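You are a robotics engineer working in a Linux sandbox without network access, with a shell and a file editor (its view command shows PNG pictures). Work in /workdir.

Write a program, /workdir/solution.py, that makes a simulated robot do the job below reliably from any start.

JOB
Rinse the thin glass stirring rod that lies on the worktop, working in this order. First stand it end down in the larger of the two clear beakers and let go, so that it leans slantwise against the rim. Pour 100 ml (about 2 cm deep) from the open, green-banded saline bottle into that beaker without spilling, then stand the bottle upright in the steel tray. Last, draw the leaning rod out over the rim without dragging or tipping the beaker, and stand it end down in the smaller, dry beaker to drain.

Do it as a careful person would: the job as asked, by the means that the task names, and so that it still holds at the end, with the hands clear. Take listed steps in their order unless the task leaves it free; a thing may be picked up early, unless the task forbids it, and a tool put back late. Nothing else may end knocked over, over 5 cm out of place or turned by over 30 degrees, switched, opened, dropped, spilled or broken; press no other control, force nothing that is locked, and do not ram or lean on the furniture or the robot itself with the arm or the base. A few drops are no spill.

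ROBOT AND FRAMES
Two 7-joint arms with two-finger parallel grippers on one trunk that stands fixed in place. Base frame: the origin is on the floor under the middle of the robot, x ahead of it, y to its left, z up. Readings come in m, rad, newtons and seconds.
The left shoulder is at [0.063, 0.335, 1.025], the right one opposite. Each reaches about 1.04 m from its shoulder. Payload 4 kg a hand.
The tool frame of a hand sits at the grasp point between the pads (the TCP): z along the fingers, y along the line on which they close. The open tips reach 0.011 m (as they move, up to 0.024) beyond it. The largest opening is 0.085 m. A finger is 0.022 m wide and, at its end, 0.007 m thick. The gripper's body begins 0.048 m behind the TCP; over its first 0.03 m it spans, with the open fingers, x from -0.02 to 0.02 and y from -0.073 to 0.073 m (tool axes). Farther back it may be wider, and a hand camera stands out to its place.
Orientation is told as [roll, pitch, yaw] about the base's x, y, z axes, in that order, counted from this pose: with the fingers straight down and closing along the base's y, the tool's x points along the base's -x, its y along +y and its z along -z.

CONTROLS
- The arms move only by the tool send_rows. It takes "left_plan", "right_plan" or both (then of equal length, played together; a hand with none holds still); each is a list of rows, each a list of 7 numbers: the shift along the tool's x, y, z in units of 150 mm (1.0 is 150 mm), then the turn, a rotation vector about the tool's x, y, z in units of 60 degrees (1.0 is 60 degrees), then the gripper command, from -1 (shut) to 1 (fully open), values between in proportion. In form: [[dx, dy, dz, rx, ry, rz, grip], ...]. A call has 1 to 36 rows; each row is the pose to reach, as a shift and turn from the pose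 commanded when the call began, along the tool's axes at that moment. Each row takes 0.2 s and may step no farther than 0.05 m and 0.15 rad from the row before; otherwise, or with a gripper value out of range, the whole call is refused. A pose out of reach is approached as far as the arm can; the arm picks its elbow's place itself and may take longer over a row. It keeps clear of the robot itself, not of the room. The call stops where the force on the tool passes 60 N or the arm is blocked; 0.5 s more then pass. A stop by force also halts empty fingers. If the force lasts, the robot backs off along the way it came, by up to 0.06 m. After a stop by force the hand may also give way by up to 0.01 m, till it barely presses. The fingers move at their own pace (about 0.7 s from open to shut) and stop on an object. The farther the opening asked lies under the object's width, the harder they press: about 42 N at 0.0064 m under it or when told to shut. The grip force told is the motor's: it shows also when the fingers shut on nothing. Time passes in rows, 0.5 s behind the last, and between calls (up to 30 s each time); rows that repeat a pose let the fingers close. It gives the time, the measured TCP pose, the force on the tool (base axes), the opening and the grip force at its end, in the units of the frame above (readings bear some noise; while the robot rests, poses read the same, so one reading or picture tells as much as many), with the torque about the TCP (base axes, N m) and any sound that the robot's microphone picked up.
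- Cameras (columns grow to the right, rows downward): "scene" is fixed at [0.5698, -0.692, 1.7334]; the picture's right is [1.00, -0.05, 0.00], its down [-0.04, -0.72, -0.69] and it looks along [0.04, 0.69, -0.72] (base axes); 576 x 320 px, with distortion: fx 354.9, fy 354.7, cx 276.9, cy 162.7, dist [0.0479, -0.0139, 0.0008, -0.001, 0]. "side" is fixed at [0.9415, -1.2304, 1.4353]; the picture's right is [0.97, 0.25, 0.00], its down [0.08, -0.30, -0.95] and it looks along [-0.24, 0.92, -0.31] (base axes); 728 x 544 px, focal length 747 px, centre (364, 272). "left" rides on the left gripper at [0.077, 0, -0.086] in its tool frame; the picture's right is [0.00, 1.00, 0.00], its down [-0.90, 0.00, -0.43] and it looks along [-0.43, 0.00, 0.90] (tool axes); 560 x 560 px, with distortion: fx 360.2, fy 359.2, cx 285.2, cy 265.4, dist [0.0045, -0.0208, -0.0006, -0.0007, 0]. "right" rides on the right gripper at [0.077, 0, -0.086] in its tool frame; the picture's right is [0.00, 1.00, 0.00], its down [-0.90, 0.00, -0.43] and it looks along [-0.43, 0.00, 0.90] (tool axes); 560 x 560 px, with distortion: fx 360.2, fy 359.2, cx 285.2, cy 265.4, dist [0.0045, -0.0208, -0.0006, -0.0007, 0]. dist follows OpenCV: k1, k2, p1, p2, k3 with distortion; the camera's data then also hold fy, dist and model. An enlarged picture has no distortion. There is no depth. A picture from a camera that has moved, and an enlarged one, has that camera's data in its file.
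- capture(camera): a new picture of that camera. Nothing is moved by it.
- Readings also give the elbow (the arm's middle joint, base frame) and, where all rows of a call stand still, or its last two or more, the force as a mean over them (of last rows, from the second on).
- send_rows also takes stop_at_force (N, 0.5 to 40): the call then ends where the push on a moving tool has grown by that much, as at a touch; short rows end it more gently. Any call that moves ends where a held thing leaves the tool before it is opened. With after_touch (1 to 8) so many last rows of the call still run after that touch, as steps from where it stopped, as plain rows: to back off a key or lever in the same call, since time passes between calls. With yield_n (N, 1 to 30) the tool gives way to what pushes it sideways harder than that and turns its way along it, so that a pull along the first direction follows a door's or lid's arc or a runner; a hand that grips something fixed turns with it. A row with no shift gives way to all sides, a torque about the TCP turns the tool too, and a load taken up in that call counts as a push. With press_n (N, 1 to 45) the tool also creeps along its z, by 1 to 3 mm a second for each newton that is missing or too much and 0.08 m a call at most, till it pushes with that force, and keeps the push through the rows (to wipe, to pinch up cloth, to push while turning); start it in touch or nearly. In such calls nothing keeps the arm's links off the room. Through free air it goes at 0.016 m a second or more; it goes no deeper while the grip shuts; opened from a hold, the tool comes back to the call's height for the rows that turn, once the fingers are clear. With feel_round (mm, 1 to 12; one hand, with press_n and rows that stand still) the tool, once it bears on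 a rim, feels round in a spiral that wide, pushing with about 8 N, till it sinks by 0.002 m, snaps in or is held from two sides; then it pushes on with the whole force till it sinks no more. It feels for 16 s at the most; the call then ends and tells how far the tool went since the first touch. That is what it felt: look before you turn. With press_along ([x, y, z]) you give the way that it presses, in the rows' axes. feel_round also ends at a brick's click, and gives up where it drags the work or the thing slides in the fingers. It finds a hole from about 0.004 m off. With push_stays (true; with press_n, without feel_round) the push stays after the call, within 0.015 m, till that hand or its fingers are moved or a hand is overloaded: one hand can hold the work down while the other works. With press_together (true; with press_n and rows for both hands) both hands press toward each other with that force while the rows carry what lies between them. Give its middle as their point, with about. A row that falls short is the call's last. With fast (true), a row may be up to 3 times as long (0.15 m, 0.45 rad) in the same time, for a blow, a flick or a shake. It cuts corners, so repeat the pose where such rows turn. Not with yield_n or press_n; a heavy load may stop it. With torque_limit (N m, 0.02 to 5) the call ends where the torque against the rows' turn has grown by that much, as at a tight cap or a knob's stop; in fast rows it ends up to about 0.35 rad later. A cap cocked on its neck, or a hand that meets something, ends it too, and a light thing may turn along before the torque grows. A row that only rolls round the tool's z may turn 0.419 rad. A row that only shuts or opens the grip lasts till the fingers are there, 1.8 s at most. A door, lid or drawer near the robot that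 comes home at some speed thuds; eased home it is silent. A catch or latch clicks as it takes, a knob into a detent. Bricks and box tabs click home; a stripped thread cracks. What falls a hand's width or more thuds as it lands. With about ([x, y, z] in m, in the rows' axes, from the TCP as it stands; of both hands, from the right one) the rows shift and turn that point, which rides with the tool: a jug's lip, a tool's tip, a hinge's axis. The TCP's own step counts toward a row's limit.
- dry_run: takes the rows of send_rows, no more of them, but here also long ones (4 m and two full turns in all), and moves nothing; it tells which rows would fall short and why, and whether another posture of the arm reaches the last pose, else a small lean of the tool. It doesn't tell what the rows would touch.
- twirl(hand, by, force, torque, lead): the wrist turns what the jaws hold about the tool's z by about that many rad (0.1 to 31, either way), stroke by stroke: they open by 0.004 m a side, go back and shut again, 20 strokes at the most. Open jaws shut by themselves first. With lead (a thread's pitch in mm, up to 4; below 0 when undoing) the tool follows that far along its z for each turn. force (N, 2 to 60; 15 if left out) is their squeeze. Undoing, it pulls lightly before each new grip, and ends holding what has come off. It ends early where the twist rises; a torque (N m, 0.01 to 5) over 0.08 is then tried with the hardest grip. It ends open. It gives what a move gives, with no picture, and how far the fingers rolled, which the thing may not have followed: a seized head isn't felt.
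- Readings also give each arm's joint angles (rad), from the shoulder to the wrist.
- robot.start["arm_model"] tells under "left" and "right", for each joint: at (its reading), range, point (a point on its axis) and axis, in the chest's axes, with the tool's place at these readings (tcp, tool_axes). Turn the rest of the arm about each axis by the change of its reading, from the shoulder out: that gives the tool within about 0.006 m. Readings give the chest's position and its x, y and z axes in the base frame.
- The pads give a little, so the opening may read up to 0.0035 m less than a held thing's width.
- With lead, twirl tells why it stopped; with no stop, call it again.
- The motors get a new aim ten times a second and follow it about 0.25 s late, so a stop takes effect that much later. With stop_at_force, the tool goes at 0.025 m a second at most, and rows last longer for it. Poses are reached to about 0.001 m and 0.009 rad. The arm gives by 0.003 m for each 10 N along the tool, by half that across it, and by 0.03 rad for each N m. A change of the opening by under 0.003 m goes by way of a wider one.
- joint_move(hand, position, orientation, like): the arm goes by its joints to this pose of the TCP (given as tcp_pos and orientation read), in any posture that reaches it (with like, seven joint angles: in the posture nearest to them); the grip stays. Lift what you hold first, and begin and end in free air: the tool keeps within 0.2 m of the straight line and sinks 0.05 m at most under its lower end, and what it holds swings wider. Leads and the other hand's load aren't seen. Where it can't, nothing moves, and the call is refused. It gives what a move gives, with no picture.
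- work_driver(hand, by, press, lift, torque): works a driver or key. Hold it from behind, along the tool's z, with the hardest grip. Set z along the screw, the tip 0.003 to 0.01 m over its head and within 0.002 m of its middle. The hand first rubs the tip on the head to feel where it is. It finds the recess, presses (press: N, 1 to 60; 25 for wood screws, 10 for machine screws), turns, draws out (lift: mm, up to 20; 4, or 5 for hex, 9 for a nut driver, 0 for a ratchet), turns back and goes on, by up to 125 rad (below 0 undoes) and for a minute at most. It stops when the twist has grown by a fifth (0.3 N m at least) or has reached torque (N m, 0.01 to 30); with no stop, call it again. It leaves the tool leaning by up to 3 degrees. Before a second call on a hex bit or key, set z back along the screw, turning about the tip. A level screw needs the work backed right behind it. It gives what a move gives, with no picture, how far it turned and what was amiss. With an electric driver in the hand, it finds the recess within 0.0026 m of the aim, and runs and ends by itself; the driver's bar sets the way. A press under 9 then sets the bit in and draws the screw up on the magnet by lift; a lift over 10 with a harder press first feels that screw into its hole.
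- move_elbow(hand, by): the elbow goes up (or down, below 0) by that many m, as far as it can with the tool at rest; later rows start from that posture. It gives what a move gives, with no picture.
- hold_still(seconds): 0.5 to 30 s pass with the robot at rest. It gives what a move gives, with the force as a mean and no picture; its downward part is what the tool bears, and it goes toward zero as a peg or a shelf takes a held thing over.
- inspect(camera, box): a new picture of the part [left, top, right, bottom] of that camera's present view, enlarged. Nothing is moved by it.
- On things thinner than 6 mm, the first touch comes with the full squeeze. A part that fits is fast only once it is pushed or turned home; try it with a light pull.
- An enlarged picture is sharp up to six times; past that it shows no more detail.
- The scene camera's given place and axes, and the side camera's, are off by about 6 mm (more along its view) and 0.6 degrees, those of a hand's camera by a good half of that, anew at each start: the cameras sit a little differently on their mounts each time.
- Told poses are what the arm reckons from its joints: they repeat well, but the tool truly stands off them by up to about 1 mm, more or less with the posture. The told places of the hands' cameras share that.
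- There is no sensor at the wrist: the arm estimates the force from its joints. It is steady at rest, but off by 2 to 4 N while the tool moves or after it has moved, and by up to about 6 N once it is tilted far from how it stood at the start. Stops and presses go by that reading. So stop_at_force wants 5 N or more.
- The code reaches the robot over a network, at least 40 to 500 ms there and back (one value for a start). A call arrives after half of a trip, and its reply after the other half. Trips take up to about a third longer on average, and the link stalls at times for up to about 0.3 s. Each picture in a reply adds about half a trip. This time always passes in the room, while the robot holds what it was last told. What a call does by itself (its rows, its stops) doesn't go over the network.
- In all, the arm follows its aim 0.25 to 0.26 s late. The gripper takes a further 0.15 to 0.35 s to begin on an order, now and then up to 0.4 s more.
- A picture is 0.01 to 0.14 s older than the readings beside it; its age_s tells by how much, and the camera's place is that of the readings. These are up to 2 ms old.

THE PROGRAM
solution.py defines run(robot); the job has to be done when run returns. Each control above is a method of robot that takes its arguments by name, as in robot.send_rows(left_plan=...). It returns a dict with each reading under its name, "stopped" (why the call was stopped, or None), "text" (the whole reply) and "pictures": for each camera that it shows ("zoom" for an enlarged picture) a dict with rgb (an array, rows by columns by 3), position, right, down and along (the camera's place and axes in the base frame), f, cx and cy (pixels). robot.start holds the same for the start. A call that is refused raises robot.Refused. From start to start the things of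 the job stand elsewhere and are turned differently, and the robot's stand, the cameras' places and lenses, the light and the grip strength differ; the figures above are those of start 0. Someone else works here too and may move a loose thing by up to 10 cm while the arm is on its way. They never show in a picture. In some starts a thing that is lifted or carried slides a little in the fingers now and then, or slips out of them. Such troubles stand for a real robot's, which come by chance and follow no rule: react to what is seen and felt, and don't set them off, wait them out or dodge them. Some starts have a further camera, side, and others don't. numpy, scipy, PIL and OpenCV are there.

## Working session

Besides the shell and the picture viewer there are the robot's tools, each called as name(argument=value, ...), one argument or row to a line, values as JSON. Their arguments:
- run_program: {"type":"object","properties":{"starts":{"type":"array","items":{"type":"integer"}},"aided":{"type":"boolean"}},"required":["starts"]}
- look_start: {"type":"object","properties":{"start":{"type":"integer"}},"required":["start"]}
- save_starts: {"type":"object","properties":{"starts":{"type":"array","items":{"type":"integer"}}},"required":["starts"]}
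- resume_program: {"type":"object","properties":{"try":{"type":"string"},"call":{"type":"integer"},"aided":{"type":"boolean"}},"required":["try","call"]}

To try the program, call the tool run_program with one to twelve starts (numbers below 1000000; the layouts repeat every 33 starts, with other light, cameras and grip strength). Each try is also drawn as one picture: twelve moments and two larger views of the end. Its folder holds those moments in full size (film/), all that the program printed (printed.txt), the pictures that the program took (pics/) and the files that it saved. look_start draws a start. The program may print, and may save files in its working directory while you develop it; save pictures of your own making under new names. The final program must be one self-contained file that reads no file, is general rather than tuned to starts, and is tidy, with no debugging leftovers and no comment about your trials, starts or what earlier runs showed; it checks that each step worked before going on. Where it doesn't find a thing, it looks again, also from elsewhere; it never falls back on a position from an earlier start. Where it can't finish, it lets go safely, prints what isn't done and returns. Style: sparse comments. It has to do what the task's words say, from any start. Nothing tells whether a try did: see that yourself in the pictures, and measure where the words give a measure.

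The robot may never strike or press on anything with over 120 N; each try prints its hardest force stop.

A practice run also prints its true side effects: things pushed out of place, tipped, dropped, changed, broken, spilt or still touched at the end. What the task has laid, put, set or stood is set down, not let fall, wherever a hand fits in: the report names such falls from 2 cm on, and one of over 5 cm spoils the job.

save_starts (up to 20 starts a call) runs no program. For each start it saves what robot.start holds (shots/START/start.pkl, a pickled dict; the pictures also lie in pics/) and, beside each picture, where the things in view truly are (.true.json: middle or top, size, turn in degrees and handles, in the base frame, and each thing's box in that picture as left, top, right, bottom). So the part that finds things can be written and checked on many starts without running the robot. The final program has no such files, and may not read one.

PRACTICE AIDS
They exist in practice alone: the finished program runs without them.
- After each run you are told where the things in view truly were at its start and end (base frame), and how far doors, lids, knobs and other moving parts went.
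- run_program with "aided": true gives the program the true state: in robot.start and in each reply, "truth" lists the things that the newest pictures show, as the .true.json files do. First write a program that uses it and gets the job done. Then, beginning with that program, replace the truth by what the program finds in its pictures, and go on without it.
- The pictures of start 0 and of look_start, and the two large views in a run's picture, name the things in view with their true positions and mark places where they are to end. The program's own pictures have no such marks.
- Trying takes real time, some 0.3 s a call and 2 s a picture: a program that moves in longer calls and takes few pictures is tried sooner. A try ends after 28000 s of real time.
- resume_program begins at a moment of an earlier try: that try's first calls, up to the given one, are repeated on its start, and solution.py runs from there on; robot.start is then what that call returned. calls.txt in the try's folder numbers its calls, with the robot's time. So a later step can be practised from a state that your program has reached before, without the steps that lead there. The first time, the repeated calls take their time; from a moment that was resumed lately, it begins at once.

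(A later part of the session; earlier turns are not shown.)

View /workdir/v/a.png

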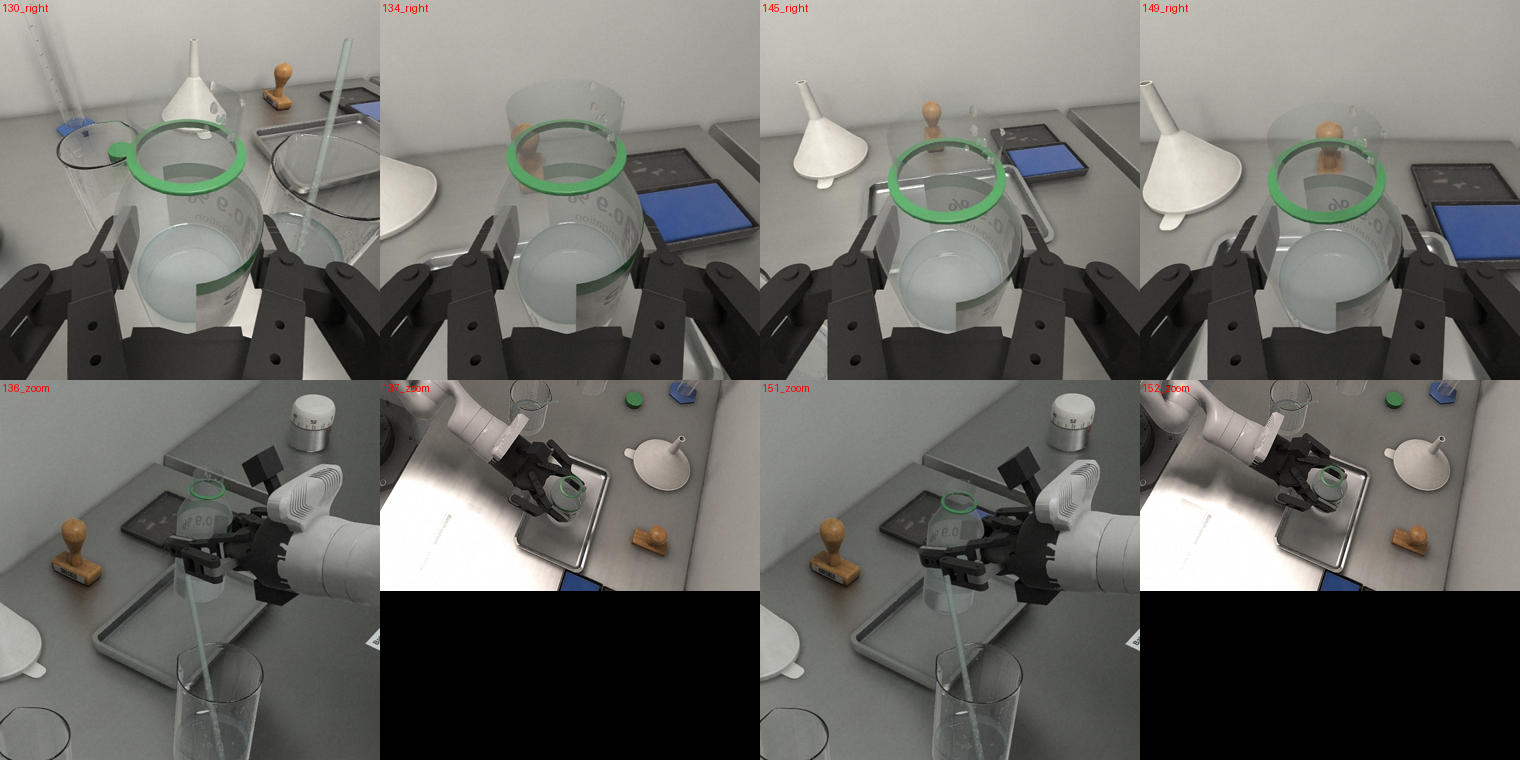

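```bash
cd /workdir && cmp solution.py runs/032_start30043/solution.py && echo "same as last tried" && python - <<'E'
import ast,re,io,tokenize,collections
src=open('solution.py').read(); t=ast.parse(src)
words=collections.Counter(re.findall(r'[A-Za-z_]\w*',src))
defs=[n.name for n in ast.walk(t) if isinstance(n,(ast.FunctionDef,ast.ClassDef))]
tops=[x.id for n in t.body if isinstance(n,ast.Assign) for g in n.targets for x in ast.walk(g) if isinstance(x,ast.Name)]
imps=[(a.asname or a.name) for n in t.body if isinstance(n,(ast.Import,ast.ImportFrom)) for a in n.names]
print('unused:',[d for d in defs+tops+imps if words[d]<2]); print('imports:',imps)
print('prints:',[l.strip() for l in src.splitlines() if 'print(' in l])
print('longest line',max(map(len,src.splitlines())))
for k in tokenize.generate_tokens(io.StringIO(src).readline):
    if k.type==tokenize.COMMENT: print(k.start[0],k.string)
for n in ast.walk(t):
    if isinstance(n,(ast.Module,ast.FunctionDef,ast.ClassDef)) and ast.get_docstring(n): print('D',getattr(n,'name','module'),':',ast.get_docstring(n))
E
grep -h "Could not\|Not done" runs/03[012]_*/printed.txt | sort | uniq -c; for d in runs/03[012]_*; do grep "In the beaker" $d/printed.txt | tail -1; done | awk '{print $4}' | sort -n | sed -n '1p;$p'; grep -l '^Done' runs/03[012]_*/printed.txt | wc -l
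```

```text
same as last tried
unused: []
imports: ['namedtuple', 'closing', 'suppress', 'cache', 'product', 'cv2', 'np', 'ndimage', 'least_squares', 'Rotation']
prints: ['print(f"In the beaker: {self.poured:.0f} ml")', 'print(f"Could not {title}: {trouble}")', 'print("Not done: " + "; ".join(title for title, _, _ in steps[done:]))', 'print("Done")']
longest line 118
43 # ---------------------------------------------------------------- geometry
126 # ---------------------------------------------------------------- shapes
200 # ---------------------------------------------------------------- arms
353 # ---------------------------------------------------------------- pictures
402 # ---------------------------------------------------------------- level outlines
532 # ---------------------------------------------------------------- things in space
696 # ---------------------------------------------------------------- planning
838 # seen end-on
1005 # ---------------------------------------------------------------- keeping track of the worktop
1177 # one view alone gives no depth
1192 # ---------------------------------------------------------------- the job
1229 # close by, its circles pass for a beaker's rim
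D module : Rinse a glass rod: lean it in the large beaker, pour saline, park the bottle, drain the rod.
D Trouble : A step did not work out.
D Unseen : No picture showed what was looked for.
D PoorGrip : The step cannot be done with the thing held as it is.
D aim : Tool axes with the fingers toward the azimuth, dipped, and the camera on top.
D difference : Shift and turn from pose a to pose b, along the axes of a.
D densify : Subdivide key poses [..., keys, 4, 4] into short straight steps.
D hand_balls : The gripper and wrist as balls (x, y, z, radius) in the tool frame.
D rod_balls : A rod's pose has its origin at the foot and z toward the top.
D bottle_balls : A bottle's pose has its origin under the base and z toward the mouth.
D cylinder : Obstacles are functions that give the signed distance of points.
D beyond_tray : Level distance from the tray's edge; below zero inside.
D clearance : Smallest gap along each path [..., steps, 4, 4] of balls that ride on the tool.
D Arm : Kinematics and motion of one arm; `readings` is shared by both arms.
D View : One picture; `tweaks` holds the mounting error of each camera as far as it is known.
D ridge : How far the middle stands above both sides (or below both); a plain edge gives zero.
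D low_wall : A straight dark band: outside the rim where the wall faces the camera, else inside.
D outline_scores : Places round the foot, the outline's best fit (up to 1) at each, and the yaw that gave it.
D sight : Search all views together, then place the outline finely in each view by itself.
D worktop_height : The height at which the views agree best.
D calibrate : Fit the cameras' mounting errors so that the sightings agree; gives the things' feet.
D climb : Pattern search for the parameters that score best; `score` takes a batch of them.
D stick_ridges : Ridge strength along thin sticks [count, 2, 3], and how squarely each point is seen.
D rod_scores : Fit of rods to each view; the tint has to run along the rod and stop at its ends.
D fit_rod : The best of the candidate rods [count, 2, 3], refined, and its score in each view.
D lying_candidates : Rods that look like the sighting, flat or propped up on something low, and how unlikely each is.
D slipped : The held pose after slips (along its axis, across it, sideways, pivot between the pads).
D fit_held_rod : The rod's pose in the hand; the hand's own view shows only where its top is.
D fit_held_bottle : The bottle's pose in the hand. A collar seen face-on hides its tilt, so the axis is kept near the pads.
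D bottle_lean : The turn by which the standing bottle leans, from its collar in all views; zero if it is upright.
D liquid_scores : Fit of a tinted surface at each depth in the large beaker, where the rim does not hide it.
D find_pumps : Obstacles for tall pump bottles, which are told by their blue heads and white nozzles.
D leaning_rod : Pose of a rod that leans toward the azimuth, `slack` clear of floor, wall and rim.
D realignment : The least motion that brings the rod to these ends, given in either order.
D bottle_waist : Frame where the bottle is gripped; the bottle's place is the point below its collar.
D pouring_bottle : Bottle pose with the lip just inside the large beaker's rim and the body clear of it.
D Planner : Ranks ways to do each step with one arm, among the things as last seen.
D consensus : Place, yaw and weight of the sightings together; clear views from above count most.
D Bench : Where the things are. One arm works while the other watches from a perch.
D kept_ml : What the bottle can hold at this tilt.
D forward : Tool poses, joint places and joint axes for a batch of postures.
D postures : Elbow-up postures [goals, 6, 7]: three swivels, each with the wrist either way round.
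D rehearse : Follow the paths from the postures; gives a cost for each, and the end postures.
D swing : Go by the joints; only for poses high above the worktop.
D blank : Leave out the part of the picture that the points span.
D sample : The channel at the points, smoothed over `blur` metres; NaN outside the picture.
D blind_cost : Cost of hiding the spot from the cameras that watch.
D ranked : Add reach and the checks to each option's cost; gives those that pass, best first.
D high : The pose at travel height, drawn toward the shoulder where reach demands it.
D rod_picks : Paths are: entry, look, grasp, lifted. Info is the rod in the tool frame.
D rod_stands : Paths are: hover, release, backed off, high.
D bottle_picks : Paths are: entry, look, grasp, lifted. Info is the bottle in the tool frame.
D pours : Paths are: upright beside the beaker, then tilted ever more. Info is (toward, facing).
D bottle_stands : Paths are: hover, standing, backed off, high.
D asides : Other places above the worktop, best where the hand leaves the spot in view.
D returns : Ways to where the held thing was taken, if possible with its slip made up for.
D carry : Best plan that takes the held thing from here into one of the options.

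Its path is the present pose, three way points, then the option's path.
D reaches : Plans for the options from a posture of free choice, best first.
D with_sequel : The pick that is cheapest together with what has to follow it.
D lean_costs : How much a rod leaning each way in the large beaker would hinder the later steps.
D take : A new picture, enlarged on the points if there are any.
D survey : Look from several stations, calibrate the cameras and find everything.
D add_scene_marks : Add what the scene camera sees; it is trusted later only if it can be calibrated.
D follow : Look for the thing at and round its last place; tells whether it was seen.
D looks : Pictures of the points, again and again, with the watcher at ever other stations.
D look : Look until the check makes something of the pictures; gives what it found.
D spot_rod : Find the rod in one of the places (worktop or a beaker's name); gives that place.
D volume : Millilitres in the large beaker, from the liquid's surface and the rim in the same views.
D check_scene : Bring all places up to date; the needed thing has to be seen, and so has what seems to have moved.
D choose_arm : Where the worker has no good plan and the watcher has a better one, they swap.
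D approach : Bring the open hand before the thing, planning anew if things are moved meanwhile.
D take_up : Grip the thing that is at this pose and lift it as planned.
D check_load : See how the held thing now sits in the fingers.
D unless_hidden : What is missed twice at the same point of the job is taken to be hidden by the hand.
D carry_to : Carry the load to the start of the best option; gives its path, corrected by a last look.
D enough_poured : Read the level, but not through the bottle, whose own liquid would mislead.
D next_tilt : First no more than the dose even from a full bottle, then most of what is missing.
D put_back : Lower the held thing to where it came from, or else to what is straight below.
D recover : After a mishap, clear the view, or let go and find the thing again.
      1 Could not find the things: joint_move was refused: it found no way there; nothing moved
      1 Could not pour the saline: joint_move was refused: it found no way there; nothing moved
      2 Could not pour the saline: the bottle slid in the fingers
      1 Could not pour the saline: the level was not seen
      1 Could not stand the bottle in the tray: the bottle did not meet the tray's floor
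      1 Could not stand the bottle in the tray: the tray was not seen
94
104
33
```

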